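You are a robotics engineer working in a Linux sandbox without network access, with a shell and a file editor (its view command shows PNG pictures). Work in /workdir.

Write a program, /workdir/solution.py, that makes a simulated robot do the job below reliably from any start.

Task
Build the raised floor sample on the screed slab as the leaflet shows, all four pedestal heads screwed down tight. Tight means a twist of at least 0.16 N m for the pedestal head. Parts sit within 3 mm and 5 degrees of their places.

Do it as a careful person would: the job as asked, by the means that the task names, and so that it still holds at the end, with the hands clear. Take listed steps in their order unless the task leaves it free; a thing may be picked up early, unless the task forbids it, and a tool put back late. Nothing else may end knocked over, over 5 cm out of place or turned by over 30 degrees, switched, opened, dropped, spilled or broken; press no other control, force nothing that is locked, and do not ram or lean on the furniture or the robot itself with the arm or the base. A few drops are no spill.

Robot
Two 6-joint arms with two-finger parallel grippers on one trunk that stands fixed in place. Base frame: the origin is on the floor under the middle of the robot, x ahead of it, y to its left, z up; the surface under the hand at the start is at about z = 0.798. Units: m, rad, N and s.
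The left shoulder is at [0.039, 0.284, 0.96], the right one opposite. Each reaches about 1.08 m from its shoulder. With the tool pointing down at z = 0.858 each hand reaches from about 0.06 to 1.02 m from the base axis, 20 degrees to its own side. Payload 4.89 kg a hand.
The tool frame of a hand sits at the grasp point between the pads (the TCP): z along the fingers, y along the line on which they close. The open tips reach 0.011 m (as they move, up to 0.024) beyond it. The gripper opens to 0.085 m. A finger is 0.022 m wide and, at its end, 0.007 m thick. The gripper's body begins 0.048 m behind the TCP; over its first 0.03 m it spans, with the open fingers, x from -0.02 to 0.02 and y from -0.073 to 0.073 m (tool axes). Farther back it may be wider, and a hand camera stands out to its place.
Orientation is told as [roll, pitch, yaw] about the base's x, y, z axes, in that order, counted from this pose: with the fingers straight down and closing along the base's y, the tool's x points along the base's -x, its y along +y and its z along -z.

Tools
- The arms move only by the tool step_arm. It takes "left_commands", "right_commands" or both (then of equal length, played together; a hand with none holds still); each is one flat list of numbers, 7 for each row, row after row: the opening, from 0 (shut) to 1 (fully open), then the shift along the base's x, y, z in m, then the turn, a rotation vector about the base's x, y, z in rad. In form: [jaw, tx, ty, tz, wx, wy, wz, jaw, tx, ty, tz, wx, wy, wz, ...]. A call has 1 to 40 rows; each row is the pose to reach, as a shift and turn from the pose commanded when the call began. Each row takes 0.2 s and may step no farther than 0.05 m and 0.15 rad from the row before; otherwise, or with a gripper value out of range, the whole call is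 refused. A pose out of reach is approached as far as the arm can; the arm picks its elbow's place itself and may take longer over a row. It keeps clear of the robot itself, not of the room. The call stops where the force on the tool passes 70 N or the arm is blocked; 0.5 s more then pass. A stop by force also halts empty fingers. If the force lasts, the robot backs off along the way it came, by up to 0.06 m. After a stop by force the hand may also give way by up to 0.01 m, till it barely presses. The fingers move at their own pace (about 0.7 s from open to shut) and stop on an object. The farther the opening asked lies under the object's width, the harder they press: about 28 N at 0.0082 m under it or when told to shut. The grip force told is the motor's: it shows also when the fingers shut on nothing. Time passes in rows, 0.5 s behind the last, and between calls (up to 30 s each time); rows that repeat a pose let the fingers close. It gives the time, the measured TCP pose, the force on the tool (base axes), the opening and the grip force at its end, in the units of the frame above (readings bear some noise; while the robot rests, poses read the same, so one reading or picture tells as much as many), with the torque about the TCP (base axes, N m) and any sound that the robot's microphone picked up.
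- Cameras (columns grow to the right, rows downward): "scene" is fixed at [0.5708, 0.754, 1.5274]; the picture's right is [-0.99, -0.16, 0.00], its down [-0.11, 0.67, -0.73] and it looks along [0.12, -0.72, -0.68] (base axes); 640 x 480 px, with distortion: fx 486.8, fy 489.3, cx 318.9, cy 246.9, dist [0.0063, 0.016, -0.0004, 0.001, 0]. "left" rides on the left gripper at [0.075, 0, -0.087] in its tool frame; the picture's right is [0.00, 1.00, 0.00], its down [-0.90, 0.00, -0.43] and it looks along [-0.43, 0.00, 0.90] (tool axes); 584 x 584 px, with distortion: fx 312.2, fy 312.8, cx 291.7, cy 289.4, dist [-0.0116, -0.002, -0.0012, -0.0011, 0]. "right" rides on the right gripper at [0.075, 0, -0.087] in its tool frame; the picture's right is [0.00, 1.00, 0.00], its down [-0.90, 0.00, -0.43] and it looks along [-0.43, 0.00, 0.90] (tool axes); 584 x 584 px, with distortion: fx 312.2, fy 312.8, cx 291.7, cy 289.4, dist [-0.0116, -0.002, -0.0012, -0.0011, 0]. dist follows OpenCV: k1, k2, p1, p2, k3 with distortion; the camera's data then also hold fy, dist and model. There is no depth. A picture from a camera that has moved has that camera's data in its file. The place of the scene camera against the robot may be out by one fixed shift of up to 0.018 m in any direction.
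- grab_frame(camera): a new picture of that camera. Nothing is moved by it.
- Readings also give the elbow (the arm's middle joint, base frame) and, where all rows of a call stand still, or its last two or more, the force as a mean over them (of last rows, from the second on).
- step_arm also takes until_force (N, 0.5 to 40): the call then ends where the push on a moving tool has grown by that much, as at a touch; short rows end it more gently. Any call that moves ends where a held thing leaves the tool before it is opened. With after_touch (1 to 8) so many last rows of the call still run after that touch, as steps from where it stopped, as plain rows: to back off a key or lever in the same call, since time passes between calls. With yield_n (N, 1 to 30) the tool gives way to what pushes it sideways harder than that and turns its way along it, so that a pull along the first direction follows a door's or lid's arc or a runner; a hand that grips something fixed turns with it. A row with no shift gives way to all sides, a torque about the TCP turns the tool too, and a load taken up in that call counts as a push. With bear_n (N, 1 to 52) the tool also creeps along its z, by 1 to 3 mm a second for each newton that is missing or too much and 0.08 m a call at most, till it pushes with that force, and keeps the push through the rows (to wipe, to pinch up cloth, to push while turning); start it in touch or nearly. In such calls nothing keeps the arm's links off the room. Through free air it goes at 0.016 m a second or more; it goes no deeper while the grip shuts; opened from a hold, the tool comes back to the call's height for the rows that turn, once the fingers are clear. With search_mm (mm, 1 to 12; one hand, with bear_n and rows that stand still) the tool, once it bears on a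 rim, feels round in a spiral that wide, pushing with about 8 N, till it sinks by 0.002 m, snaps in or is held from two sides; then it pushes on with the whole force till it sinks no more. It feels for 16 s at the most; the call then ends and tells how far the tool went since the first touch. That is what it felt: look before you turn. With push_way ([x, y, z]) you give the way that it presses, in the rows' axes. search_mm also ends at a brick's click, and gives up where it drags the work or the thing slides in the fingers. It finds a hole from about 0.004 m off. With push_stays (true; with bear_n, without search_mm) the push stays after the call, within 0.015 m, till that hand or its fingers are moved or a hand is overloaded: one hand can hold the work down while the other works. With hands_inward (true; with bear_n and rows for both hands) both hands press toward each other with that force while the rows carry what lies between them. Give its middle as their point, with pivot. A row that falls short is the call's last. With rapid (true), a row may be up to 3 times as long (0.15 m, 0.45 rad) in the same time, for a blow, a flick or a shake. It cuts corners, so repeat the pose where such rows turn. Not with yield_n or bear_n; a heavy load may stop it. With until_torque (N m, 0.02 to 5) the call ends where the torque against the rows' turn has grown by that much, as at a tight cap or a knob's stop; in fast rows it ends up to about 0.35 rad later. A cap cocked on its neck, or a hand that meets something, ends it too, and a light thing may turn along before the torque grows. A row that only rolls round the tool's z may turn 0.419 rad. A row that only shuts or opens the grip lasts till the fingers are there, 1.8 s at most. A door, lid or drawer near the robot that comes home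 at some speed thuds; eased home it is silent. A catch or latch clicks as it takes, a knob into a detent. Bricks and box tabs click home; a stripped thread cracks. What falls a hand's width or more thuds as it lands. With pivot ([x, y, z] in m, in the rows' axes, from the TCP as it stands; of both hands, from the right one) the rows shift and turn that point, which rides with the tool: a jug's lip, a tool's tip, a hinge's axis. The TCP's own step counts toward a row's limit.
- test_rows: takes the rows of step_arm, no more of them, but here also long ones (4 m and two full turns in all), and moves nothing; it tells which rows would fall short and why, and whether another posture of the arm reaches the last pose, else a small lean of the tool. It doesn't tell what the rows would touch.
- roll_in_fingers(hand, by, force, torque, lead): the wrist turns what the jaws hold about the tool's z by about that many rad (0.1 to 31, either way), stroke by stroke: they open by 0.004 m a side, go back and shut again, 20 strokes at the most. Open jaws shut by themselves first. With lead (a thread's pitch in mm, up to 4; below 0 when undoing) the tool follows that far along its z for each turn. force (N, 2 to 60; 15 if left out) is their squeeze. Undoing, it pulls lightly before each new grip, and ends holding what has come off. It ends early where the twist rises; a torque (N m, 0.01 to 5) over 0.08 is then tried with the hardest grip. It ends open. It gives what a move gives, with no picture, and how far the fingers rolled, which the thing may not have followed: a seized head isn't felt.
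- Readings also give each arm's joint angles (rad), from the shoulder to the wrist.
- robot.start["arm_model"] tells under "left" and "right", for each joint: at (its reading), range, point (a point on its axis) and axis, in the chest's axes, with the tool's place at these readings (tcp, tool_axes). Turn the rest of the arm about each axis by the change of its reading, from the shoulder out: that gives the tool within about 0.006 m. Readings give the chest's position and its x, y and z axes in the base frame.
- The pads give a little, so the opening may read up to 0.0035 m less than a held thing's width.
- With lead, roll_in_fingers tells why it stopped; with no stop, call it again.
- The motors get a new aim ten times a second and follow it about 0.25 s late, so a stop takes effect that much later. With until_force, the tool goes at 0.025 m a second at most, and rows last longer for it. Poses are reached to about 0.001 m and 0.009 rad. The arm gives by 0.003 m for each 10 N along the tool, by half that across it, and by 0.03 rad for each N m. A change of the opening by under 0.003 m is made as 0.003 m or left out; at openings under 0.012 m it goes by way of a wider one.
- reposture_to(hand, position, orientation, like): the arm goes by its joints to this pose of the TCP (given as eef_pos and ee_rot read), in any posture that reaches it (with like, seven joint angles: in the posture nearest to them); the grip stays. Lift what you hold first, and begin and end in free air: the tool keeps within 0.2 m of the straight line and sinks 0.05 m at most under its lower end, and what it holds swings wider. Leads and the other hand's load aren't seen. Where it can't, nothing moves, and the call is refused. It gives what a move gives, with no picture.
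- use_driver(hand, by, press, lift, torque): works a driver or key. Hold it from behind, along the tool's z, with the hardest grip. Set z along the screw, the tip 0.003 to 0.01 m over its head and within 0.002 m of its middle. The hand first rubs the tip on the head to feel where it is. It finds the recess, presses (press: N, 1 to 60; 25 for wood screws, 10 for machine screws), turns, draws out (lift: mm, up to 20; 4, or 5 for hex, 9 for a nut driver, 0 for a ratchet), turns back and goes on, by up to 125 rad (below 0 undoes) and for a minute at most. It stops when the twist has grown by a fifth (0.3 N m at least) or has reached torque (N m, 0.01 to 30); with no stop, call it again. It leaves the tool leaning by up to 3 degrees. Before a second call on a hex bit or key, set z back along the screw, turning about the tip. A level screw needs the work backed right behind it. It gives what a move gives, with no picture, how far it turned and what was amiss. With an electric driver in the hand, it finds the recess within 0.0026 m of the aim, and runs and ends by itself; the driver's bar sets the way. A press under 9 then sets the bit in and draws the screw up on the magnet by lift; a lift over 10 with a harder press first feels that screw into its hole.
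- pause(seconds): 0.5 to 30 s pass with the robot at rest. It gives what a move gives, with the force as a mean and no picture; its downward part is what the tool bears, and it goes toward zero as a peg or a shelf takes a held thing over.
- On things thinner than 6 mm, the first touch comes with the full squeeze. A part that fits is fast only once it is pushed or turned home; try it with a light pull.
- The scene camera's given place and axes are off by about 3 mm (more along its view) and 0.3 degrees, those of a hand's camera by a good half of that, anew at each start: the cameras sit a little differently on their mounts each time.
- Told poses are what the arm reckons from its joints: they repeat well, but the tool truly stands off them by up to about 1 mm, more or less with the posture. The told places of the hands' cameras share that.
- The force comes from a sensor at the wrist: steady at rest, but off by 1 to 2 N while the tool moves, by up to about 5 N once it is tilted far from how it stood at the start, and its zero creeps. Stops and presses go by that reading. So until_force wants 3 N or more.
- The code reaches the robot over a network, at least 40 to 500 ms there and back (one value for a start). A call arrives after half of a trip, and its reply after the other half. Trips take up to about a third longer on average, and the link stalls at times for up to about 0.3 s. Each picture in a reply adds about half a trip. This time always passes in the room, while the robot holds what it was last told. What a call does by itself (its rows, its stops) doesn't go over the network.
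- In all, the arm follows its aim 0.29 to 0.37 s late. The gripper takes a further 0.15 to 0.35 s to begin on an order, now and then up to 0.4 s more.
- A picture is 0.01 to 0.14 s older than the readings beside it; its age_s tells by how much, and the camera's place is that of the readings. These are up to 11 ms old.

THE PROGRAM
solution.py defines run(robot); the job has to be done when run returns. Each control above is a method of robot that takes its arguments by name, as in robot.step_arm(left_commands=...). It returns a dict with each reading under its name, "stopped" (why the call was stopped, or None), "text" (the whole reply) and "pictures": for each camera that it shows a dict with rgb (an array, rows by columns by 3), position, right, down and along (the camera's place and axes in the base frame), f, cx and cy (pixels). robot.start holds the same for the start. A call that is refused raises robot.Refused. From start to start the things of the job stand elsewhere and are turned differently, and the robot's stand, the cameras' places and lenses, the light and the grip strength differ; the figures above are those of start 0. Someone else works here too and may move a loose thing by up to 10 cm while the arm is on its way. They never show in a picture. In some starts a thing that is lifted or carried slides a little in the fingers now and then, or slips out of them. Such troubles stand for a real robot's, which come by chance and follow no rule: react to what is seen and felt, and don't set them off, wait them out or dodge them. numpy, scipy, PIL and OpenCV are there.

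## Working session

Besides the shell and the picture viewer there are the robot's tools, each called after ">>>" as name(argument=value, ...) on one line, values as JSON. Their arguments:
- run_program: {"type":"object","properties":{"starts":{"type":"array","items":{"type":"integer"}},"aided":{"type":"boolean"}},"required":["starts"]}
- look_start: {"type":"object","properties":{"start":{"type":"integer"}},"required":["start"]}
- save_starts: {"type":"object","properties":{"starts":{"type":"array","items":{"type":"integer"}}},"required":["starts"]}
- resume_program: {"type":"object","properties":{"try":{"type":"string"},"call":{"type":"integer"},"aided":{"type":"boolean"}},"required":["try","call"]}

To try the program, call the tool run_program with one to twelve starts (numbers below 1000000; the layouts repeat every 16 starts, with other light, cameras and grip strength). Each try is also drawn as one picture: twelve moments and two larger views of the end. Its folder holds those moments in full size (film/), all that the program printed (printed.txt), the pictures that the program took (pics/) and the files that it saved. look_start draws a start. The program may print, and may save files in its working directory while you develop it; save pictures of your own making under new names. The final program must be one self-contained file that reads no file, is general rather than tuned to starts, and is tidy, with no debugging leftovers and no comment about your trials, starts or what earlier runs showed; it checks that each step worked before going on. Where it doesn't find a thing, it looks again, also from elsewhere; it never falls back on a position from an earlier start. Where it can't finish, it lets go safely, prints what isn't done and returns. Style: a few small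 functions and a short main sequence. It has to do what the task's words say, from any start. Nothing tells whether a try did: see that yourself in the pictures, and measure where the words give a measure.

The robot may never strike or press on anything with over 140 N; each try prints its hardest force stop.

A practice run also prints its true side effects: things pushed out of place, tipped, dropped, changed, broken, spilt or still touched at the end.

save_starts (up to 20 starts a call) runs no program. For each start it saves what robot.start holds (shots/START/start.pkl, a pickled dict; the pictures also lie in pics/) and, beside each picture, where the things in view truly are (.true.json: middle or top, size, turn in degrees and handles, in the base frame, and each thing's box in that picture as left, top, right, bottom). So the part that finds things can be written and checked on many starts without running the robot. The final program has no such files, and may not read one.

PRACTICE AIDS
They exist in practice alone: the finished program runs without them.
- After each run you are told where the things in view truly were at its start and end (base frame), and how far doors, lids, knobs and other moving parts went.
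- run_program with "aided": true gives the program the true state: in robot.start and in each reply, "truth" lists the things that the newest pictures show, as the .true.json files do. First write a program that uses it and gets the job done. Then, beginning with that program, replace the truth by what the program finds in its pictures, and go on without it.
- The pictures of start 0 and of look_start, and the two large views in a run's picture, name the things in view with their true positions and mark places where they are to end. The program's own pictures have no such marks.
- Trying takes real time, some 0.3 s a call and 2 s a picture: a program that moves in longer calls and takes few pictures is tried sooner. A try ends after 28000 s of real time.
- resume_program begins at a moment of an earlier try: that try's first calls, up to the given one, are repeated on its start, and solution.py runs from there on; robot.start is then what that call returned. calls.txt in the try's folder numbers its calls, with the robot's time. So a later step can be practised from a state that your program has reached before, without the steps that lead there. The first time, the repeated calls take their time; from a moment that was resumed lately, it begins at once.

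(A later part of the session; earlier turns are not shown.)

```bash
cd /workdir && cat src/20_vision.py src/25_find.py
```

```text
# ---------------------------------------------------------------- measuring in pictures

def sample(image, uv):
    uv = np.asarray(uv, np.float32)
    flat = uv.reshape(-1, uv.shape[-2], 2)
    out = cv2.remap(image, flat, None, cv2.INTER_LINEAR, borderMode=cv2.BORDER_REPLICATE)
    return out.reshape(uv.shape[:-1] + image.shape[2:])


def blur(image, sigma):
    return cv2.GaussianBlur(image, (0, 0), sigma)


def camera_pose(picture):
    T = shift(picture["position"])
    T[:3, :3] = Rotation.from_matrix(np.column_stack([picture[k] for k in ("right", "down", "along")])).as_matrix()
    return T


class View:
    """A picture of a hand camera, freed of its distortion."""

    def __init__(self, picture, arm):
        self.arm, self.told = arm, camera_pose(picture)
        self.hand = Thing("hand", self.told @ inv(arm.lens), gripper(round(1000 * arm.width)))
        K = np.array([[picture["f"], 0, picture["cx"]], [0, picture["fy"], picture["cy"]], [0, 0, 1]])
        self.focal, self.centre = np.diag(K)[:2], K[:2, 2]
        self.size = np.array(picture["rgb"].shape[1::-1])
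        grid = cv2.initUndistortRectifyMap(K, np.array(picture["dist"], float), None, K,
                                           tuple(map(int, self.size)), cv2.CV_32FC1)
        self.image = blur(cv2.remap(picture["rgb"].astype(np.float32), *grid, cv2.INTER_CUBIC,
                                    borderMode=cv2.BORDER_REPLICATE), 0.8)
        gx, gy = (cv2.Sobel(self.image, -1, *d, scale=1 / 8) for d in ((1, 0), (0, 1)))
        xx, yy, xy = ((a * b).sum(2) for a, b in ((gx, gx), (gy, gy), (gx, gy)))
        floor = max(3.0, 2.2 * np.sqrt(np.median(xx + yy)))
        # the direction of the edge at each pixel, as the doubled angle, with a strength up to 1
        self.grain = np.dstack([xx - yy, 2 * xy]) / (xx + yy + floor ** 2)[..., None]
        self.soft_grain, self.floor = blur(self.grain, 1.2), floor

    @property
    def pose(self):
        return self.told @ self.arm.mount

    @property
    def eye(self):
        return self.pose[:3, 3]

    def project(self, points):
        c = place(inv(self.pose), points)
        return c[..., :2] / np.maximum(c[..., 2:], 1e-3) * self.focal + self.centre

    def inside(self, uv):
        return ((uv > 4) & (uv < self.size - 5)).all(-1)

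    def sees(self, points, others=()):
        shows = self.inside(self.project(points))
        for thing in (self.hand, *others):
            if shows.any():
                shows[shows] = ~thing.hides(points[shows], self.eye)
        return shows

    def at_height(self, point, z):
        """Where the line of sight through a point meets a level."""
        return self.eye + (point - self.eye) * (z - self.eye[2]) / (point[2] - self.eye[2])

    def trace(self, points, tangents):
        """The pixels of edge points, and the edges' normals in the picture."""
        uv = self.project(points)
        t = self.project(points + 1e-4 * tangents) - uv
        return uv, t[:, ::-1] * [-1, 1] / (norm(t, axis=1, keepdims=True) + 1e-12)

    def outline(self, thing, others=()):
        """The edges of a thing that show here, in the thing's own frame."""
        if not self.inside(self.project(place(thing.pose, thing.shape.points[::5]))).any():
            return np.zeros((0, 3)), np.zeros((0, 3))
        points, tangents = thing.shape.outline(place(inv(thing.pose), self.eye))
        sight = (self.eye - thing.middle) / norm(self.eye - thing.middle)
        near = [o for o in others if o is not thing and o.kind not in ("ground", "surrounds")
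                and norm(np.cross(o.middle - thing.middle, sight)) < o.shape.radius + thing.shape.radius]
        shows = self.sees(place(thing.pose, points), near)
        return points[shows], tangents[shows]

    def shows(self, thing, others):
        """Whether most of a thing would show here, and not too far aside."""
        whole = len(thing.shape.outline(place(inv(thing.pose), self.eye))[0])
        return (norm(self.eye - thing.middle) < 1.7 * (self.eye - thing.middle)[2]
                and len(self.outline(thing, others)[0]) > 0.55 * whole)

    def match(self, pose, outline, reach):
        """For each edge point: its place, its pull on the picture, and the way to the edge seen."""
        points = place(pose, outline[0])
        uv, normal = self.trace(points, outline[1] @ pose[:3, :3].T)
        steps = np.arange(-reach - 1, reach + 1.1, 0.5)
        line, side = uv[:, None] + steps[:, None] * normal[:, None], normal[:, None, ::-1] * [-1, 1]
        colour = sum(sample(self.image, line + k * side) for k in (-1, 0, 1)) / 3
        slope = norm(colour[:, 2:] - colour[:, :-2], axis=2)
        before, here, after = slope[:, :-2], slope[:, 1:-1], slope[:, 2:]
        steps = steps[2:-2]
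        merit = np.sqrt(here) * (here >= before) * (here >= after) * np.exp(-(steps / reach) ** 2)
        i, k = np.arange(len(uv)), merit.argmax(1)
        before, here, after = before[i, k], here[i, k], after[i, k]
        miss = steps[k] + 0.25 * (before - after) / np.minimum(before - 2 * here + after, -1e-6)
        weight = (merit[i, k] > 0) * here ** 2 / (here ** 2 + 4 * self.floor ** 2)
        pull = np.column_stack([((self.project(points + 1e-4 * e) - uv) * normal).sum(1) for e in (X, Y, Z)]) / 1e-4
        miss = np.clip(miss, -reach, reach)
        return points, pull, miss, weight / (1 + (miss / (0.2 * reach + 0.15)) ** 2)

    def agreement(self, pose, outline, grain):
        """How well the picture shows these edges (up to 1), in the direction where it does so least."""
        uv, normal = self.trace(place(pose, outline[0]), outline[1] @ pose[:3, :3].T)
        marks = (sample(grain, uv) * doubled(normal)).sum(1)
        ways = np.arange(6) * np.pi / 6
        share = (normal @ [np.cos(ways), np.sin(ways)]) ** 4 + 0.03
        return (marks @ share / share.sum(0)).min()


def doubled(normal):
    x, y = normal.T
    return np.c_[x * x - y * y, 2 * x * y]


def support(thing, views, others=()):
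    """How well the pictures bear a thing out, up to 1."""
    marks = [(v.agreement(thing.pose, o, v.grain), len(o[0]))
             for v in views for o in [v.outline(thing, others)] if len(o[0])]
    return sum(mark * count for mark, count in marks) / (sum(count for _, count in marks) + 1)


def contacts(thing, others):
    """Like View.match, for the points where a thing should touch what it lies on."""
    near = [o for o in others if o.kind != "surrounds" and thing.nears(o)]
    gap_at = lambda points: np.min([o.distance(points) for o in near] + [np.ones(len(points))], axis=0)
    points = thing.skin
    gap = gap_at(points)
    touch = gap < max(gap.min(), 0) + 0.0007
    points, gap = points[touch], gap[touch]
    pull = np.column_stack([gap_at(points + 1e-4 * e) - gap for e in (X, Y, Z)]) / 1e-4
    return points, pull, -gap, (gap < 0.012) / 0.0001 ** 2 / len(gap)


FREE = (0.01, 0.01, 0.01, 0.3, 0.3, 0.3)
LEVEL = (0.01, 0.01, 0.0005, 1e-5, 1e-5, 0.02)
IN_FINGERS = (0.01, 0.001, 0.01, 0.03, 0.3, 0.02)


def fit(thing, views, others=(), reaches=(6, 4, 3, 2, 2), trust=FREE, axes=np.eye(3), lying=False):
    """Moves a thing till its edges lie on those in the pictures, and gives its support.

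    trust says how far it may be off, in shifts along and turns about the axes."""
    frame = np.kron(np.eye(2), axes)
    stiffness, moved = frame @ np.diag(np.array(trust, float) ** -2) @ frame.T, np.zeros(6)
    for round_, reach in enumerate(reaches):
        if round_ % 3 == 0:
            outlines = [(v, o) for v in views for o in [v.outline(thing, others)] if len(o[0])]
        if not outlines:
            return 0.0
        terms = [v.match(thing.pose, o, reach) for v, o in outlines] + ([contacts(thing, others)] if lying else [])
        points, pull, miss, weight = (np.concatenate(c) for c in zip(*terms))
        J = np.c_[pull, np.cross(points - thing.middle, pull)]
        step = np.linalg.solve(J.T * weight @ J + stiffness, J.T * weight @ miss - stiffness @ moved)
        moved += step
        thing.pose = shift(thing.middle + step[:3]) @ turn(step[3:]) @ shift(-thing.middle) @ thing.pose
    return support(thing, views, others)


def calibrate(slab, views, arms):
    """Finds how the cameras truly sit on the hands, from many views of the slab."""
    stiffness = np.diag(np.array([1, 1, 1e-6, 1e-6, 1e-6, 1] + ([0.0004] * 3 + [0.0008] * 3) * len(arms)) ** -2)
    moved = np.zeros(len(stiffness))
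    for reach in (8, 6, 5, 4, 3, 3, 2, 2, 2):
        H, g = stiffness.copy(), -stiffness @ moved
        for view in views:
            outline = view.outline(slab)
            if len(outline[0]):
                points, pull, miss, weight = view.match(slab.pose, outline, reach)
                J, k, R = np.zeros((len(miss), len(moved))), 6 + 6 * arms.index(view.arm), view.pose[:3, :3]
                J[:, :6] = np.c_[pull, np.cross(points - slab.middle, pull)]
                J[:, k:k + 6] = -np.c_[pull @ R, np.cross(points - view.eye, pull) @ R]
                H, g = H + J.T * weight @ J, g + J.T * weight @ miss
        step = np.linalg.solve(H, g)
        moved += step
        slab.pose = shift(slab.middle + step[:3]) @ turn(step[3:6]) @ shift(-slab.middle) @ slab.pose
        for arm, s in zip(arms, step[6:].reshape(-1, 6)):
            arm.mount = arm.mount @ shift(s[:3]) @ turn(s[3:])


# ---------------------------------------------------------------- finding things

class Plan:
    """A picture redrawn as a map of the table, with the spots that hint at parts."""

    CELL, HEIGHT = 0.0015, TABLE_Z + 0.025

    def __init__(self, view):
        self.view = view
        centre = view.at_height(place(view.pose, [0, -0.2, 1]), self.HEIGHT)
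        steps = np.arange(-0.36, 0.36, self.CELL)
        self.points = centre + steps[:, None, None] * X + steps[:, None] * Y
        coarse = self.points[2::4, 2::4]
        clear = view.sees(coarse.reshape(-1, 3)).reshape(coarse.shape[:2])
        clear &= norm(coarse - view.eye, axis=2) < 1.7 * (view.eye[2] - self.HEIGHT)
        self.clear = cv2.resize(cv2.erode(clear.astype(np.uint8), np.ones((3, 3))), (len(steps),) * 2,
                                interpolation=cv2.INTER_NEAREST) > 0
        self.colour = np.log(np.maximum(sample(view.image, view.project(self.points)), 0) + 10)
        self.light = self.colour.mean(2)

    def smooth(self, image, sigma):
        return blur(image, sigma / self.CELL)

    def peaks(self, merit, least, apart, most):
        size = int(apart / self.CELL) * 2 + 1
        merit = (merit * self.clear).astype(np.float32)
        top = (merit >= cv2.dilate(merit, np.ones((size, size)))) & (merit > least)
        return self.points[top][np.argsort(-merit[top])[:most]]

    def dark_spots(self, sigma, least, most):
        image = self.smooth(self.light, sigma)
        xx, yy, xy = (cv2.Sobel(image, -1, *d, scale=0.25) for d in ((2, 0), (0, 2), (1, 1)))
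        return self.peaks(lesser_root(xx, yy, xy) * (sigma / self.CELL) ** 2, least, 2 * sigma, most)

    def red_spots(self):
        r, g, b = self.colour.transpose(2, 0, 1)
        return self.peaks(self.smooth(r - 2 * g + b, 0.008), 0.35, 0.02, 10)

    def grey_spots(self):
        """Grey places with edges in all directions."""
        r, g, b = self.colour.transpose(2, 0, 1)
        grey = np.exp(-(np.maximum(r - b - np.percentile((r - b)[self.clear], 2), 0) / 0.3) ** 2).astype(np.float32)
        gx, gy = (cv2.Sobel(self.light, -1, *d, scale=1 / 8) for d in ((1, 0), (0, 1)))
        weight = self.clear / (gx * gx + gy * gy + 0.03 ** 2)
        corner = lesser_root(*(self.smooth(m * weight, 0.012) for m in (gx * gx, gy * gy, gx * gy)))
        return self.peaks(np.sqrt(np.maximum(corner, 0)) * self.smooth(grey, 0.007), 0.08, 0.015, 20)


def lesser_root(xx, yy, xy):
    return (xx + yy) / 2 - np.hypot((xx - yy) / 2, xy)


def pairs(plan, spots, apart, height, tolerance):
    """Level poses whose x axis runs through two spots, which lie that far apart and that high on the part."""
    for a, b in combinations(spots, 2):
        scale = apart / norm(a - b)
        if abs(scale - 1) < tolerance:
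            eye = plan.view.eye
            yield shift(eye + ((a + b) / 2 - eye) * scale - height * Z) @ turn(heading(b - a) * Z)


def slab_guesses(plan):
    for T in pairs(plan, plan.dark_spots(0.02, 0.12, 8), 0.15, 0.028, 0.12):
        T = shift(plan.view.at_height(T[:3, 3], TABLE_Z + MAT_THICKNESS) - T[:3, 3]) @ T
        for side in (-1, 1):
            pose = T @ shift(0, side * 0.063, 0) @ turn(np.pi / 2 * Z)
            yield pose if pose[0, 0] > 0 else pose @ turn(np.pi * Z)


def board_guesses(plan):
    return pairs(plan, plan.dark_spots(0.003, 0.05, 50), 0.15, 0.015, 0.08)


def batten_guesses(plan):
    for T in pairs(plan, plan.dark_spots(0.003, 0.05, 50), 0.126, 0.024, 0.1):
        yield T
        yield from (shift(plan.view.at_height(place(T, 0.024 * Z), Plan.HEIGHT + 0.008) - place(T, 0.024 * Z))
                    @ T @ shift(x, 0, 0) for x in (-0.021, 0.021))


def round_guess(view, kind, spot, slope):
    """The pose of a round part near a spot, at this slope, that best matches the edges in a picture."""
    shape, best = SHAPES[kind], (-1, None)
    pixel = norm(spot - view.eye) / view.focal[0]
    slide = np.array(list(product(np.arange(-0.014, 0.0141, 0.002) / pixel, repeat=2)))
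    for way in np.linspace(0, 2 * np.pi, 24 if slope else 1, endpoint=False):
        T = shift(spot) @ turn(way * Z) @ turn(slope * Y) @ shift(0, 0, -PARTS[kind].hub)
        points, tangents = shape.outline(place(inv(T), view.eye))
        uv, normal = view.trace(place(T, points[::2]), tangents[::2] @ T[:3, :3].T)
        marks = (sample(view.soft_grain, uv + slide[:, None]) * doubled(normal)).sum(2).mean(1)
        if marks.max() > best[0]:
            u, v = (view.project(spot) + slide[marks.argmax()] - view.centre) / view.focal
            best = marks.max(), shift(view.at_height(place(view.pose, [u, v, 1]), spot[2]) - spot) @ T
    return best[1]


def guesses(kind, plan, others):
    if kind not in ("head", "pad"):
        return {"slab": slab_guesses, "board": board_guesses, "batten": batten_guesses}[kind](plan)
    spots, slopes = ((plan.red_spots(), (0, 0.4, np.pi / 2)) if kind == "pad"
                     else (plan.grey_spots(), (0, 1.1, np.pi / 2, 2.15)))
    spots = [plan.view.at_height(s, TABLE_Z + (0.013 if kind == "pad" else 0.029)) for s in spots]
    return [round_guess(plan.view, kind, s, slope) for s in spots
            if all(o.distance(s)[0] > 0 for o in others) for slope in slopes]


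def laid(thing, view, others):
    """Slides a thing along the line of sight till it lies on what is under it."""
    under = [o for o in others if o.kind in ("ground", "slab")]
    for _ in range(3 * bool(under)):
        gap = min(o.distance(thing.skin).min() for o in under)
        if abs(gap) < 0.025:
            thing.pose = shift(view.at_height(thing.middle, thing.middle[2] - gap) - thing.middle) @ thing.pose
    return thing


def find(kind, views, others, seeds=()):
    """The things of a kind that the pictures show besides the others, the clearest first."""
    found, least = [], PARTS[kind].least if kind in PARTS else 0.35

    def weigh(thing, pictures):
        merit = fit(thing, pictures, others, lying=True)
        rivals = [(m, t) for m, t in found if thing.overlaps(t)]
        if merit > least and all(m < merit for m, _ in rivals):
            found[:] = [entry for entry in found if entry not in rivals] + [(merit, thing)]

    for seed in seeds:
        weigh(Thing(kind, seed.pose), views)
    for view in views:
        ranked = []
        for pose in guesses(kind, Plan(view), others + [t for m, t in found if m > least + 0.15]):
            outline = view.outline(Thing(kind, pose))
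            if len(outline[0]) > 40:
                ranked.append((view.agreement(pose, outline, view.soft_grain), pose))
        for mark, pose in sorted(ranked, key=lambda r: -r[0])[:16]:
            thing = laid(Thing(kind, pose), view, others)
            if (mark > 0.05 and not any(map(thing.overlaps, others))
                    and fit(thing, [view], others, (5, 3, 2), (0.005,) * 3 + (0.1,) * 3, lying=True) > least - 0.1):
                weigh(thing, views)
    return [thing for _, thing in sorted(found, key=lambda r: -r[0])]


def find_held(part, view, others):
    """Measures a part in the fingers, where it may have slid or turned; gives its support."""
    tool, least = view.hand.pose[:3, :3], PARTS[part.kind].least
    measure = lambda thing, reaches: (fit(thing, [view], others, reaches, IN_FINGERS, tool), thing)
    trials = [measure(part.moved(np.eye(4)), (8, 6, 4, 3, 2, 2))]
    if trials[0][0] < least + 0.15:
        grip = place(view.hand.pose, 0.015 * Z)
        for x, z, a in product((0, -0.008, 0.008), (0, -0.006, 0.006, 0.012), (0, -0.15, 0.15, -0.35, 0.35)):
            slide = shift(grip + tool @ [x, 0, z]) @ turn(a * tool[:, 1]) @ shift(-grip)
            trials.append(measure(part.moved(slide), (14, 10, 8, 6, 4, 3, 2)))
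    merit, best = max(trials, key=lambda t: t[0])
    if merit > least - 0.1:
        part.pose = best.pose
    return merit
```

```bash
cd /workdir && cat src/30_arm.py src/35_plan.py
```

```text
# ---------------------------------------------------------------- the arms

BALL = np.array([0.06 * np.array([np.sin(b) * np.cos(a), np.sin(b) * np.sin(a), -np.cos(b)])
                 for b in (0, 0.4, 0.8, 1.2, 1.6) for a in np.linspace(0, 2 * np.pi, 1 + int(12 * b), endpoint=False)])


def above(T, height):
    """A tool pose drawn back as nearly upward as the pads can slide."""
    way = Z - T[2, 1] * T[:3, 1]
    return shift(height * way / way[2]) @ T


class Arm:
    """One arm: its readings, its reach and its moves."""

    def __init__(self, robot, side):
        self.robot, self.side = robot, side
        model = robot.start["arm_model"][side]
        point, axis = np.array(model["point"]), np.array(model["axis"])
        self.base = point[0] + robot.start["chest position"]
        self.offset = (point[6] - point[0]) @ axis[1]
        self.span = sum(norm(np.cross(point[b] - point[a], axis[1])) for a, b in ((1, 3), (3, 4)))
        self.link = abs((point[6] - point[5]) @ axis[5])
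        self.hand = abs((model["tcp"] - point[5]) @ axis[6])
        self.read(robot.start)
        self.jaw = self.width
        self.lens = inv(self.pose) @ camera_pose(robot.start["pictures"][side])
        self.mount = np.eye(4)              # the camera's true pose in its told one
        self.home = shift(0.42, 0.52 * np.sign(self.base[1]), 1.1) @ DOWN
        self.misses = []                    # tool poses that didn't work

    def read(self, reply):
        get = lambda name: reply[f"{self.side}_{name}"]
        R = np.eye(4)
        R[:3, :3] = Rotation.from_euler("xyz", get("ee_rot")).as_matrix()
        self.pose = shift(get("eef_pos")) @ R @ DOWN
        self.width = get("gripper_width")
        return reply

    def snap(self):
        view = View(self.robot.grab_frame(camera=self.side)["pictures"][self.side], self)
        self.pose = view.hand.pose
        return view

    def posture(self, T):
        """A tool pose as shoulder pan, wrist reach and height, and wrist pitch, tilt and roll."""
        w = T[:3, 3] - self.hand * T[:3, 2] - self.base
        pan = heading(w) - np.arcsin(np.clip(self.offset / norm(w[:2]), -1, 1))
        R = (turn(-pan * Z) @ T @ DOWN)[:3, :3]
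        pitch, tilt, roll = np.arctan2(R[0, 2], R[2, 2]), -np.arcsin(R[1, 2]), np.arctan2(R[1, 0], R[1, 1])
        out = w[0] * np.cos(pan) + w[1] * np.sin(pan) - self.link * np.cos(pitch)
        return np.array([pan, out, w[2] + self.link * np.sin(pitch), pitch, tilt, roll])

    def wrist(self, posture):
        pan, out, up, pitch = posture[:4]
        return shift(self.base) @ turn(pan * Z) @ shift(out, self.offset, up) @ turn(pitch * Y)

    def tool(self, posture):
        tilt, roll = posture[4:]
        return (self.wrist(posture) @ shift(self.link * X) @ turn(tilt * X) @ turn(roll * Z)
                @ shift(-self.hand * Z) @ DOWN)

    def spare(self, T):
        """How much reach is left at this pose; below zero it can't be taken."""
        _, out, up, pitch, tilt, roll = self.posture(T)
        if abs(roll) > 2.9 or abs(tilt) > 1.25 or not -1.2 < pitch < 0.9 or out < 0.2:
            return -1.0
        return self.span - 0.003 - np.hypot(out, up)

    def body(self, T, opening):
        """Points all over the hand, the wrist and the forearm at this pose."""
        wrist = self.wrist(self.posture(T))
        joints = np.array([place(T, -0.19 * Z), place(T, -self.hand * Z), wrist[:3, 3], place(wrist, -self.offset * Y)])
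        joints = np.vstack([joints, 0.6 * joints[-1] + 0.4 * self.base])
        balls = np.vstack([np.linspace(a, b, 4) for a, b in zip(joints, joints[1:])])
        return np.vstack([place(T, gripper(round(1000 * opening)).skin), place(T, FITTINGS.skin),
                          (balls[:, None] + BALL).reshape(-1, 3)])

    def line(self, start, goal, step=0.03):
        """The rows of a straight move."""
        d, w = goal[:3, 3] - start[:3, 3], rotvec(goal @ inv(start))
        n = int(max(norm(d) / step, norm(w) / 0.12)) + 1
        return [shift(start[:3, 3] + d * k) @ turn(w * k) @ shift(-start[:3, 3]) @ start
                for k in np.arange(1, n + 1) / n]

    def arc(self, start, goal, step=1.0):
        """The rows of a move that stays within the arm's reach and the wrist's range."""
        a, b = self.posture(start), self.posture(goal)
        n = 1
        while True:
            rows = [start] + [self.tool(a + (b - a) * k) for k in np.arange(1, n + 1) / n]
            if all(norm(q[:3, 3] - p[:3, 3]) < 0.046 * step and norm(rotvec(q @ inv(p))) < 0.14 * step
                   for p, q in zip(rows, rows[1:])):
                return rows[1:]
            n += 1 + n // 8

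    def play(self, rows, **options):
        """Goes through these tool poses; tells whether the move was stopped."""
        origin = self.pose
        while rows:
            turns = [rotvec(T @ inv(origin)) for T in rows[:40]]
            n = next((k for k, w in enumerate(turns) if norm(w) > 2.9), len(turns))
            flat = [float(v) for T, w in zip(rows[:n], turns)
                    for v in (np.clip(self.jaw / OPEN, 0, 1), *(T[:3, 3] - origin[:3, 3]), *w)]
            if self.read(self.robot.step_arm(**{f"{self.side}_commands": flat}, **options))["stopped"]:
                return True
            origin, rows = rows[n - 1], rows[n:]
        return False

    def move(self, goal, step=0.03, **options):
        return self.play(self.line(self.pose, goal, step) + [goal], **options)

    def grip(self, opening):
        self.jaw = opening
        self.play([self.pose] * 2)

    def raised(self, T, height):
        """This pose lifted to a height, and drawn in as far as the reach demands."""
        posture = self.posture(shift(max(height - T[2, 3], 0) * Z) @ T)
        posture[1] = min(posture[1], np.sqrt((self.span - 0.01) ** 2 - posture[2] ** 2))
        return self.tool(posture)

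    def hover(self, T):
        """Where the hand waits over a grip."""
        return self.raised(above(T, 0.06), 0)

    def travel(self, goal, clear):
        """Goes up till the way is clear, across, and down to a pose."""
        for height in np.arange(min(self.pose[2, 3], goal[2, 3]), 1.2, 0.02):
            up, over = self.raised(self.pose, height), self.raised(goal, height)
            if all(map(clear, [up] + self.arc(up, over, 0.4))):
                break
        stops = [self.pose, up, over, goal]
        self.play([T for a, b in zip(stops, stops[1:]) if apart(a, b) > 0.0005 for T in self.arc(a, b) + [b]])
        if apart(self.pose, goal) > 0.01:
            raise Snag(f"the {self.side} arm didn't get there")

    def viewpoint(self, target, distance, yaw=0.0, lean=0.0):
        """A pose from which the camera looks down on a point, leaning as the reach demands."""
        away = heading(target - self.base)
        for pitch in np.arange(lean, 1.0, 0.05):
            T = (shift(target) @ turn(away * Z) @ turn(-pitch * Y) @ turn(yaw * Z) @ DOWN
                 @ shift(0.14 * distance, 0, -distance) @ shift(-CAMERA))
            if self.spare(T) > 0.01:
                break
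        return T


# ---------------------------------------------------------------- choosing grips

class Relief:
    """How high things stand on the table, as maps on which they are widened more and more."""

    CORNER, SIZE = np.array([0.0, -0.9]), np.array([1400, 1800])      # a cell is 1 mm
    CRAMP = (np.inf, 2.5, 1.0, 0.3, 0.0)

    def __init__(self, things):
        heights = np.full(self.SIZE, TABLE_Z, np.float32)
        patches = [(place(t.pose, p), 0.002 * (t.kind != "mat")) for t in things if t.kind != "ground"
                   for p in t.shape.patches]
        for top, points in sorted(((p[:, 2].max() + extra, p) for p, extra in patches), key=lambda e: e[0]):
            cv2.fillConvexPoly(heights, cv2.convexHull(np.ascontiguousarray(self.cells(points)[:, ::-1])), top)
        self.maps = []
        for widen in (2, 2, 3, 4):
            heights = cv2.dilate(heights, cv2.getStructuringElement(cv2.MORPH_ELLIPSE, (2 * widen + 1,) * 2))
            self.maps.append(heights)

    def cells(self, points):
        return np.clip(np.rint((points[:, :2] - self.CORNER) * 1000), 0, self.SIZE - 1).astype(np.int32)

    def height(self, points, level=0):
        return self.maps[level][tuple(self.cells(points).T)]

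    def cramp(self, points):
        """The cost of how closely these points pass things; infinite where they meet one."""
        cells = tuple(self.cells(points).T)
        return self.CRAMP[sum((points[:, 2] > heights[cells]).all() for heights in self.maps)]

    def rests(self, kind, count=2):
        """Poses in which a part can be put down on free, level ground within reach of both arms."""
        half = np.abs(SHAPES[kind].points[:, :2]).max(0) + 0.05
        area = np.array(list(product(*(np.linspace(-h, h, int(h / 0.004)) for h in half), [0])))
        spots = sorted(product(np.arange(0.36, 0.8, 0.02), np.arange(-0.4, 0.4, 0.02)),
                       key=lambda s: np.hypot(s[0] - 0.54, s[1] / 2))
        poses = []
        for spot, yaw in product(spots, (np.pi / 2, 0)):
            T = shift(*spot, 0) @ turn(yaw * Z)
            if len(poses) < count and all(apart(T, P @ shift(-P[2, 3] * Z)) > 0.08 for P in poses):
                heights = self.height(place(T, area))
                if np.ptp(heights) < 0.001 and heights[0] < TABLE_Z + MAT_THICKNESS + 0.002:
                    poses.append(shift(heights[0] * Z) @ T)
        ways = [np.eye(4)] + [shift(0.022 * Z) @ turn(a * Y) @ shift(-PARTS[kind].hub * Z)
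                              for a in (-np.pi / 2, np.pi / 2) if kind == "head"]
        return np.array([P @ spin @ way for P in poses for spin in spins(kind) for way in ways]).reshape(-1, 4, 4)


@lru_cache(None)
def spins(kind):
    """The turns about its axis that leave a part looking the same."""
    count = 24 if len(PARTS[kind].holes) == 1 else 2
    return np.array([turn(2 * np.pi * k / count * Z) for k in range(count)])


@lru_cache(None)
def holds(kind):
    """The ways to hold a part, each as its cost and the tool's pose in the part's frame."""
    spec, both = PARTS[kind], lambda *values: sorted({s * v for v in values for s in (1, -1)})
    if kind == "head":
        ways = [(0, lean, 0, 0, -1) for lean in np.radians(np.arange(-150, 151, 7.5))]
    elif kind == "pad":
        ways = [(min(6 * lean ** 2, 3) + 250 * (floor - 0.0015), lean, 0, 0, floor)
                for lean in both(0, 0.13, 0.26, 0.4, 0.55, 1.0, 1.4) for floor in (0.0015, 0.003, 0.0045)]
    else:
        deep = spec.hub - spec.bite
        ways = [(10 * lean ** 2 + 600 * along ** 2 + 100 * skew ** 2 + 60 * (floor - deep), lean, skew, along, floor)
                for lean in both(0, 0.1, 0.2, 0.35) for along in both(0, 0.02, 0.04)
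                for skew, floor in [(0, deep + 0.006)] + [(skew, deep) for skew in both(0, 0.08, 0.15, 0.22)]]
    tip = tip_reach(spec.width)
    corners = np.array(list(product((-0.011, 0.011), both(spec.width / 2 + 0.012), [tip])))
    result = []
    for cost, lean, skew, along, floor in ways:
        T = shift(along, 0, spec.hub) @ turn(lean * Y) @ turn(skew * X) @ DOWN @ shift((spec.bite - tip) * Z)
        result.append((cost, shift(max(floor - place(T, corners)[:, 2].min(), 0) * Z) @ T))
    return sorted(result, key=lambda r: r[0])


Choice = namedtuple("Choice", "cost arm tool opening part hold", defaults=(np.inf,) + (None,) * 5)
cheapest = lambda choices: min(choices, key=lambda c: c.cost, default=Choice())


def best_pose(arm, tools, relief, width, rise, plays=(0.008,), slack=0.0, most_roll=2.9):
    """Of these tool poses, the one that the arm takes most easily and with most room.

    It has to come straight down from rise over the pose, with the fingers open by one of the plays."""
    lean, slant = np.arccos(np.clip(-tools[:, 2, 2], -1, 1)), np.abs(tools[:, 2, 1])
    turned = np.arccos(np.clip(((tools[:, :3, :3] * arm.pose[:3, :3]).sum((1, 2)) - 1) / 2, -1, 1))
    costs = 0.5 * lean ** 2 + 5 * slant ** 2 + 0.1 * turned + 0.15 * (turned > 0.1)
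    costs[(lean > 1.4) | (slant > 0.5)] = np.inf
    best = Choice()
    for k in np.argsort(costs):
        if costs[k] >= best.cost:
            break
        T = tools[k]
        spare, roll = min(arm.spare(T), arm.spare(above(T, rise))), abs(arm.posture(T)[5])
        if spare < 0 or roll > most_roll or any(apart(T, miss) < 0.02 for miss in arm.misses):
            continue
        cost = costs[k] + 0.04 * roll + 40 * max(0.015 - spare, 0)
        for narrow, play in enumerate(plays):
            path = [above(T, slack + h) for h in ((0, 0.012, 0.025, 0.04) if slant[k] > 0.03 else (0,))]
            if cost + narrow < best.cost:
                cramp = max(relief.cramp(arm.body(P, width + play)) for P in path)
                best = cheapest([best, Choice(cost + narrow + cramp, arm, T, width + play)])
    return best


def squared(part):
    """A round part's pose, spun so that its y axis is level."""
    up = part.pose[2, :3]
    return part.pose @ turn(heading(up) * Z) if len(PARTS[part.kind].holes) == 1 else part.pose


def seat_pose(arm, kind, hold, seat, relief):
    spec = PARTS[kind]
    return best_pose(arm, seat @ spins(kind) @ hold, relief, spec.width, spec.pin + 0.008, slack=spec.slack)


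def rest_pose(arm, kind, hold, rests, relief):
    return best_pose(arm, rests @ hold, relief, PARTS[kind].width, 0.015, slack=0.003)


def best_grip(arms, parts, things, seat):
    """The best way to pick up one of these parts, so that it can go on to the seat, or else to a rest."""
    best, onward = Choice(), {}
    for part in parts:
        kind, relief = part.kind, Relief([t for t in things if t is not part])
        rests = relief.rests(kind)
        for arm, (k, (cost, hold)) in product(arms, enumerate(holds(kind))):
            if cost >= best.cost:
                continue
            width = PARTS[kind].width + 0.03 * abs(hold[2, 1])
            grip = best_pose(arm, squared(part) @ spins(kind) @ hold, relief, width, 0.015, (0.016, 0.009))
            cost += grip.cost + 0.3 * (apart(arm.pose, arm.home) < 0.02) + 0.6 * (part.sharp is not arm)
            if cost < best.cost:
                if (arm, k) not in onward:
                    direct = np.inf if seat is None else seat_pose(arm, kind, hold, seat, relief).cost
                    onward[arm, k] = direct if direct < DETOUR else DETOUR + rest_pose(arm, kind, hold, rests, relief).cost
                best = cheapest([best, grip._replace(cost=cost + onward[arm, k], part=part, hold=hold)])
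    return best


DETOUR = 4.0        # the cost of putting a part down on the way
```

```bash
cd /workdir && cat src/40_site.py dev/trace.py dev/build.sh
```

```text
# ---------------------------------------------------------------- the job

class Site:
    """The robot, and what it knows of the things on the table."""

    def __init__(self, robot):
        self.arms = [Arm(robot, side) for side in ("left", "right")]
        self.robot, self.arm = robot, self.arms[0]
        self.work, self.fixed = None, []    # the slab with all that is built on it; the mat and the surrounds
        self.loose, self.held = [], None
        self.hold = np.eye(4)               # the tool's pose in the frame of the held part
        self.lost = []                      # where parts were that are no longer there
        self.left_over = Counter(kind for kind, _ in STEPS)

    @property
    def things(self):
        return [self.work] * bool(self.work) + self.fixed + self.loose

    # moving

    def go(self, arm, goal):
        """Takes an arm to a pose, over everything on the table; the other arm gets out of the way first."""
        for other in self.arms:
            if other is not arm and goal is not arm.home and apart(other.pose, other.home) > 0.02:
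                self.go(other, other.home)
        self.arm, relief = arm, Relief(self.things)
        floor = TABLE_Z + (0.055 if self.work else 0.16)
        load = place(inv(self.hold), self.held.shape.skin) if self.held else np.zeros((0, 3))

        def clear(T):
            points = np.vstack([arm.body(T, max(arm.width, arm.jaw)), place(T, load)])
            return (points[:, 2] > np.maximum(relief.height(points, -1), floor) + 0.008).all()

        try:
            arm.travel(goal, clear)
        except Snag:
            arm.misses.append(goal)
            raise

    def rise(self):
        self.arm.play(self.arm.arc(self.arm.pose, self.arm.hover(self.arm.pose), 0.5))

    def let_go(self):
        arm = self.arm
        arm.grip(min(max(arm.width, PARTS[self.held.kind].width) + 0.008, OPEN))
        part, self.held = Thing(self.held.kind, arm.pose @ inv(self.hold)), None
        self.rise()
        return part

    # looking

    def survey(self, round_=0):
        """Looks over the whole table with both hands, and lists what lies there."""
        views = []
        for arm in self.arms:
            arm.jaw = OPEN
            for x, y in ((0.48, 0.14), (0.48, 0.42), (0.68, 0.42), (0.88, 0.42), (0.88, 0.14), (0.68, 0.14)):
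                target = np.array([x - 0.05 * (round_ % 3), (y - 0.09 * (round_ % 2)) * np.sign(arm.base[1]), TABLE_Z])
                self.go(arm, arm.viewpoint(target, 0.35, 0.7 * (round_ % 3) - heading(target - arm.base)))
                views.append(arm.snap())
        if not self.work or fit(self.work, views, trust=LEVEL) < 0.3:
            self.find_slab(views)
        self.loose, self.lost = [], []
        for kind in PARTS:
            self.loose += find(kind, views, self.things)[:self.left_over[kind]]

    def find_slab(self, views):
        slabs = find("slab", views, [])
        if not slabs:
            raise Snag("the slab isn't to be seen")
        pose = slabs[0].pose
        pose = shift(*pose[:2, 3], TABLE_Z + MAT_THICKNESS) @ turn(heading(pose[:3, 0]) * Z)
        if self.work:
            self.work.pose = pose
            return
        slab, close = Thing("slab", pose), []
        for arm in self.arms[::-1]:
            for yaw, lean in ((0, 0.6), (0, 0), (1.6, 0), (2.7, 0), (-1.6, 0.1)):
                self.go(arm, arm.viewpoint(slab.middle, 0.25, yaw, lean))
                close.append(arm.snap())
        calibrate(slab, views + close, self.arms)
        mat = Thing("mat", slab.pose @ shift(0.04, 0, 0))
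        fit(mat, views, [slab], (16, 10, 6, 4, 2), LEVEL)
        self.work, self.fixed = slab, [mat, Thing("ground", mat.pose), Thing("surrounds", mat.pose)]

    def look(self, arm):
        """Takes a picture, and lets what it shows replace what was known of the parts in view."""
        view = arm.snap()
        for part in self.loose:
            part.sharp = None
        for kind in PARTS:
            old = [p for p in self.loose if p.kind == kind and view.shows(p, self.things)]
            self.loose = [p for p in self.loose if p not in old]
            new = find(kind, [view], self.things, old) if self.left_over[kind] else []
            for part in new:
                part.sharp = arm if norm(part.middle - view.eye) < 0.25 and view.shows(part, self.things) else None
            self.lost += [p.middle for p in old if len(new) < len(old) and not any(map(p.overlaps, new))]
            nearest_new = lambda p: min((norm(p.middle - n.middle) for n in new), default=0)
            unseen = sorted((p for p in self.loose if p.kind == kind), key=nearest_new, reverse=True)
            self.loose = [p for p in self.loose if p.kind != kind] + (new + unseen)[:self.left_over[kind]]
        return view

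    def look_for_lost(self):
        """Looks from higher up where parts have gone missing."""
        for _ in range(3):
            if self.lost and len(self.loose) < self.left_over.total():
                spot = self.lost.pop()
                arm = min(self.arms, key=lambda a: norm(a.base - spot) - 0.15 * (a is self.arm))
                arm.jaw = OPEN
                self.go(arm, arm.viewpoint(spot, 0.33))
                self.look(arm)
        self.lost = []

    def measure_work(self, view, others):
        work = self.work.moved(np.eye(4))
        if fit(work, [view], self.loose + others, (6, 4, 3, 2, 2), LEVEL) < 0.2:
            return False
        self.work = work
        return True

    def measure_held(self):
        """Makes sure that the part is still in the fingers, and sees how it sits there."""
        arm, part = self.arm, self.held
        view = arm.snap()
        part.pose = arm.pose @ inv(self.hold)
        if abs(arm.width - PARTS[part.kind].width) > 0.008:
            self.held, self.lost = None, self.lost + [part.middle * [1, 1, 0] + TABLE_Z * Z]
            raise Snag(f"the {part.kind} has slipped out")
        find_held(part, view, [self.work])
        self.hold = inv(part.pose) @ arm.pose
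        return view

    def misfit(self, part, seat):
        """How far the part's holes are beside, and over, where they belong."""
        holes = np.outer(PARTS[part.kind].holes, X)
        found = place(inv(self.work.pose @ seat) @ part.pose, holes)
        off = found * np.sign(found[-1, 0] + 1e-9) ** (len(holes) > 1) * [1, 1, 0] + found * Z - holes
        tilted = angle(part.axis, Z) > 0.15
        return norm(off[:, :2], axis=1).max() + tilted, np.abs(off[:, 2]).max()

    # handling

    def choose(self, kind, seat):
        """The grip to take next: what lies on the work comes first, and a neighbour last."""
        mine = [p for p in self.loose if p.kind == kind]
        on_work = [p for p in self.loose if np.abs(place(inv(self.work.pose), p.middle)[:2]).max() < 0.11]
        neighbours = sorted((p for p in self.loose if p.kind != kind and mine),
                            key=lambda p: min(p.distance(m.middle)[0] for m in mine))
        for parts in [[p] for p in on_work] + [mine] + [[p] for p in neighbours[:3]]:
            goal = self.work.pose @ seat if parts and parts[0].kind == kind else None
            choice = best_grip(self.arms, parts, self.things, goal)
            if choice.part:
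                return choice
        return None

    def fetch(self, kind, seat):
        """Finds the next part, looks at it from close by and picks it up."""
        for round_ in range(1, 8):
            self.look_for_lost()
            choice = self.choose(kind, seat)
            if not choice:
                self.survey(round_)
            elif choice.part.sharp is choice.arm:
                break
            else:
                choice.arm.jaw = choice.opening
                self.go(choice.arm, choice.arm.hover(choice.tool))
                self.look(choice.arm)
        if not choice:
            raise Snag(f"no {kind} can be found and gripped")
        self.grasp(choice)
        self.loose.remove(choice.part)
        self.held, self.hold = choice.part, choice.hold
        self.rise()
        self.measure_held()

    def grasp(self, choice):
        arm, tool = choice.arm, choice.tool
        arm.jaw, choice.part.sharp = choice.opening, None
        self.go(arm, arm.hover(tool))
        near = above(tool, 0.015)
        arm.play(arm.arc(arm.pose, near, 0.5) + arm.line(near, tool, 0.005) + [tool], until_force=5)
        if norm((arm.pose - tool)[:3, 3]) > 0.004:
            arm.misses.append(tool)
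            raise Snag(f"the fingers met something over the {choice.part.kind}")
        arm.grip(0)
        if abs(arm.width - PARTS[choice.part.kind].width) > 0.005:
            arm.grip(choice.opening)
            raise Snag(f"the fingers missed the {choice.part.kind}")

    def set_aside(self):
        """Puts the held part down on free table."""
        arm, kind, relief = self.arm, self.held.kind, Relief(self.things)
        for _ in range(3):
            rest = rest_pose(arm, kind, self.hold, relief.rests(kind, 4), relief)
            if not rest.arm:
                raise Snag(f"there is no room to put the {kind} down")
            hold = self.hold
            self.go(arm, arm.hover(rest.tool))
            self.measure_held()
            if apart(hold, self.hold) < 0.008:
                break
        arm.move(shift(-0.008 * Z) @ rest.tool @ inv(hold) @ self.hold, 0.005, until_force=4)
        self.loose.append(self.let_go())
        self.look(arm)

    def seat(self, seat):
        """Sets the held part on its pins and lets it go; gives it, or None if it can't go on as it is held."""
        arm, part, spec = self.arm, self.held, PARTS[self.held.kind]
        for _ in range(6):
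            choice = seat_pose(arm, part.kind, self.hold, self.work.pose @ seat, Relief(self.things))
            if choice.cost > DETOUR:
                return None
            over = shift((spec.pin + 0.008) * Z) @ choice.tool
            if apart(arm.pose, over) > 0.012:
                self.go(arm, over)
                if not self.measure_work(self.measure_held(), [part]):
                    return None
                continue
            arm.move(over)
            arm.move(shift(-0.002 * Z) @ choice.tool, 0.004, until_force=5)
            if (arm.pose - choice.tool)[2, 3] > spec.slack:
                arm.play([arm.pose] * 8, bear_n=8, push_way=[0, 0, -1])
            self.measure_work(self.measure_held(), [part])
            beside, over = self.misfit(part, seat)
            if beside < 0.0025 and over < spec.slack + 0.0005:
                return self.let_go()
            self.rise()
        return None

    def tighten(self, head, seat):
        """Grips a head that stands on its stud from above, and screws it down."""
        upright = next(hold for _, hold in holds("head") if hold[2, 2] < -0.999)
        for settled in (False, True):
            tools, relief = self.work.pose @ seat @ spins("head") @ upright, Relief(self.things)
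            choice = cheapest(best_pose(arm, tools, relief, PARTS["head"].width, 0.015, (0.016,), most_roll=1.2)
                              for arm in ([self.arm] if settled else self.arms))
            if not choice.arm:
                raise Snag("no arm reaches the stud")
            if not settled:
                choice.arm.jaw = choice.opening
                self.go(choice.arm, choice.arm.hover(choice.tool))
                if not self.sits(head, seat, 0.004):
                    raise Snag("the head isn't on its stud")
        arm = choice.arm
        self.grasp(choice._replace(part=head))
        arm.play([arm.pose] * 6, bear_n=6)
        for _ in range(3):
            reply = arm.read(self.robot.roll_in_fingers(hand=arm.side, by=25, torque=TIGHT, lead=THREAD_PITCH))
            if reply["stopped"]:
                break
        arm.jaw = arm.width
        self.rise()
        if "torque" not in str(reply["stopped"]):
            raise Snag("the head doesn't come tight")

    def sits(self, part, seat, tolerance=0.0025):
        """Whether a picture shows the part on its seat."""
        view = self.arm.snap()
        self.measure_work(view, [part])
        trials = []
        for height in (0, 0.005, 0.01):
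            trial = Thing(part.kind, self.work.pose @ shift(height * Z) @ seat)
            trials.append((fit(trial, [view], self.things, trust=(0.003,) * 3 + (0.05,) * 3), trial))
        merit, best = max(trials, key=lambda t: t[0])
        part.pose = best.pose
        return merit > PARTS[part.kind].least - 0.1 and max(self.misfit(part, seat)) < tolerance

    def install(self, kind, seat):
        """Does one step of the leaflet; after a snag it goes on from how things then stand."""
        start = shift(THREAD_LENGTH * (kind == "head") * Z) @ seat
        for _ in range(12):
            try:
                part = next((p for p in self.loose if p.kind == kind and max(self.misfit(p, start)) < 0.004), None)
                if part:
                    self.loose.remove(part)
                else:
                    if not self.held:
                        self.fetch(kind, start)
                    part = self.seat(start) if self.held.kind == kind else None
                if not part:
                    self.set_aside()
                    continue
                self.lost.append(part.middle)
                if kind == "head":
                    self.tighten(part, start)
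                if not self.sits(part, seat):
                    raise Snag(f"the {kind} isn't on its seat")
                self.lost.pop()
                self.work.shape = self.work.shape.joined(part.shape, seat)
                self.left_over[kind] -= 1
                return
            except Snag as snag:
                print("trying again:", snag)
                self.rise()
                self.look_for_lost()
        raise Snag(f"the {kind} won't go on")

    def stand_back(self):
        if self.held:
            try:
                self.set_aside()
            except Snag as snag:
                print(snag)
        for arm in sorted(self.arms, key=lambda a: a is not self.arm):
            self.go(arm, arm.home)


def run(robot):
    site = Site(robot)
    try:
        site.survey()
        for kind, seat in STEPS:
            site.install(kind, seat)
        print("The floor sample is built.")
    except Snag as snag:
        print(f"Stopped, since {snag}. Not fitted: {dict(+site.left_over)}")
    site.stand_back()


# ======== development tracing (not part of the final program)
import time as _time, traceback as _tb, pickle as _pk
_G = {'n': 0, 'truth': [], 'clock': 0}
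_NAME = {'slab': 'slab', 'head': 'head', 'pad': 'pad', 'batten': 'batten', 'board': 'floorboard'}
_log = open('log.txt', 'w')
def _say(*a):
    print(f"[{_G['n']} t{_G['clock']:.0f}]", *a, file=_log, flush=True)
def _r(v, k=1000): return np.round(np.array(v) * k, 1).tolist()
def _err(t):
    T = [x for x in _G['truth'] if _NAME[t.kind] in x['name']]
    if not T: return ''
    x = min(T, key=lambda x: norm(t.middle - x['centre']))
    m = t.middle if t.kind != 'slab' else place(t.pose, .025 * Z)
    return f" err {_r(m - x['centre'])} tilt {np.degrees(angle(t.axis, Z)):.0f}/{x['tilt']}"
class _Robot:
    Refused = Exception
    def __init__(s, r): s.r, s.start = r, r.start
    def __getattr__(s, name):
        def call(**kw):
            out = getattr(s.r, name)(**kw); _G['n'] += 1; _G['clock'] = out.get('clock', _G['clock'])
            if name == 'grab_frame': _G['truth'] = out.get('truth', [])
            else:
                side = kw.get('hand') or ('left' if 'left_commands' in kw else 'right')
                opts = {k: v for k, v in kw.items() if 'commands' not in k}
                extra = [l[:150] for l in out['text'].split('\n') if not l.startswith(('left_', 'right_', 'chest', 'clock', 'truth', 'stopped')) and 'joints allow' not in l]
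                if opts or out['stopped'] or extra:
                    _say('  ', name, side, opts, _r(out[side + '_eef_pos']), 'F', out[side + '_contact_force'], 'w', out[side + '_gripper_width'], str(out['stopped'])[:90], extra)
            return out
        return call
def _wrap(cls, name, after):
    f = getattr(cls, name) if cls else globals()[name]
    def g(*a, **k):
        t0 = _time.process_time()
        try: out = f(*a, **k)
        except Snag as e:
            if not getattr(e, 'said', 0): _say('SNAG in', name, e); e.said = 1
            raise
        m = after(out, *a)
        if m: _say(name, m, f'({_time.process_time() - t0:.1f}s)')
        return out
    if cls: setattr(cls, name, g)
    else: globals()[name] = g
_D = lambda T: f"lean {np.degrees(angle(T[:3, 2], -Z)):.0f} slant {T[2, 1]:.2f}"
_wrap(Site, 'survey', lambda o, s, *a: f"slab {_r(s.work.pose[:3, 3])} {dict(Counter(p.kind for p in s.loose))}")
_wrap(Site, 'look', lambda o, s, *a: f"{dict(Counter(p.kind for p in s.loose))} lost {len(s.lost)} sharp {[p.kind for p in s.loose if p.sharp]}")
_wrap(Site, 'choose', lambda c, s, *a: f"{c.part.kind} {c.arm.side} cost {c.cost:.1f} at {_r(c.part.middle)} tilt {np.degrees(angle(c.part.axis, Z)):.0f} {_D(c.tool)} open {c.opening:.3f} hold {_r(c.hold[:3, 3])} {_err(c.part) if c.part.sharp else ''}" if c else 'NONE')
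_wrap(Site, 'grasp', lambda o, s, c: f"w {c.arm.width} off {_r((c.arm.pose - c.tool)[:3, 3])}")
_wrap(None, 'find_held', lambda m, p, v, o: f"{m:.2f} in tool {_r(place(inv(v.hand.pose), p.middle))} axis {np.round(v.hand.pose[:3, :3].T @ p.axis, 2)} w {v.arm.width}{_err(p)}")
_wrap(Site, 'measure_work', lambda o, s, v, ot: f"{o} {support(s.work, [v], s.loose + ot):.2f} {_r(s.work.pose[:3, 3])} yaw {np.degrees(heading(s.work.pose[:3, 0])):.2f}{_err(s.work)}")
_wrap(Site, 'misfit', lambda o, s, p, seat: f"{p.kind} {_r(o)}" if o[0] % 1 < .02 else '')
_wrap(Site, 'sits', lambda o, s, p, *a: f"{o}{_err(p)}")
_wrap(Site, 'seat', lambda o, s, *a: 'done' if o else 'NOT AS HELD')
_wrap(Site, 'set_aside', lambda o, s: 'done')
_wrap(Site, 'tighten', lambda o, s, *a: 'done')
_wrap(Site, 'go', lambda o, s, a, g: f"{a.side} off {apart(a.pose, g) * 1000:.1f} spare {a.spare(g):.3f}" if apart(a.pose, g) > .003 else '')
_wrap(Site, 'install', lambda o, s, k, seat: f"======== {k} {dict(s.left_over)}")
_run = run
def run(robot):
    try: _run(_Robot(robot))
    except Exception:
        _say(_tb.format_exc()); raise
    finally: _say('END cpu', round(_time.process_time()))
cd /workdir; cat src/*.py > solution.py; if [ "$1" != final ]; then cat dev/trace.py >> solution.py; fi; python -m py_compile solution.py && wc -l solution.py; python -m pyflakes solution.py 2>/dev/null
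```

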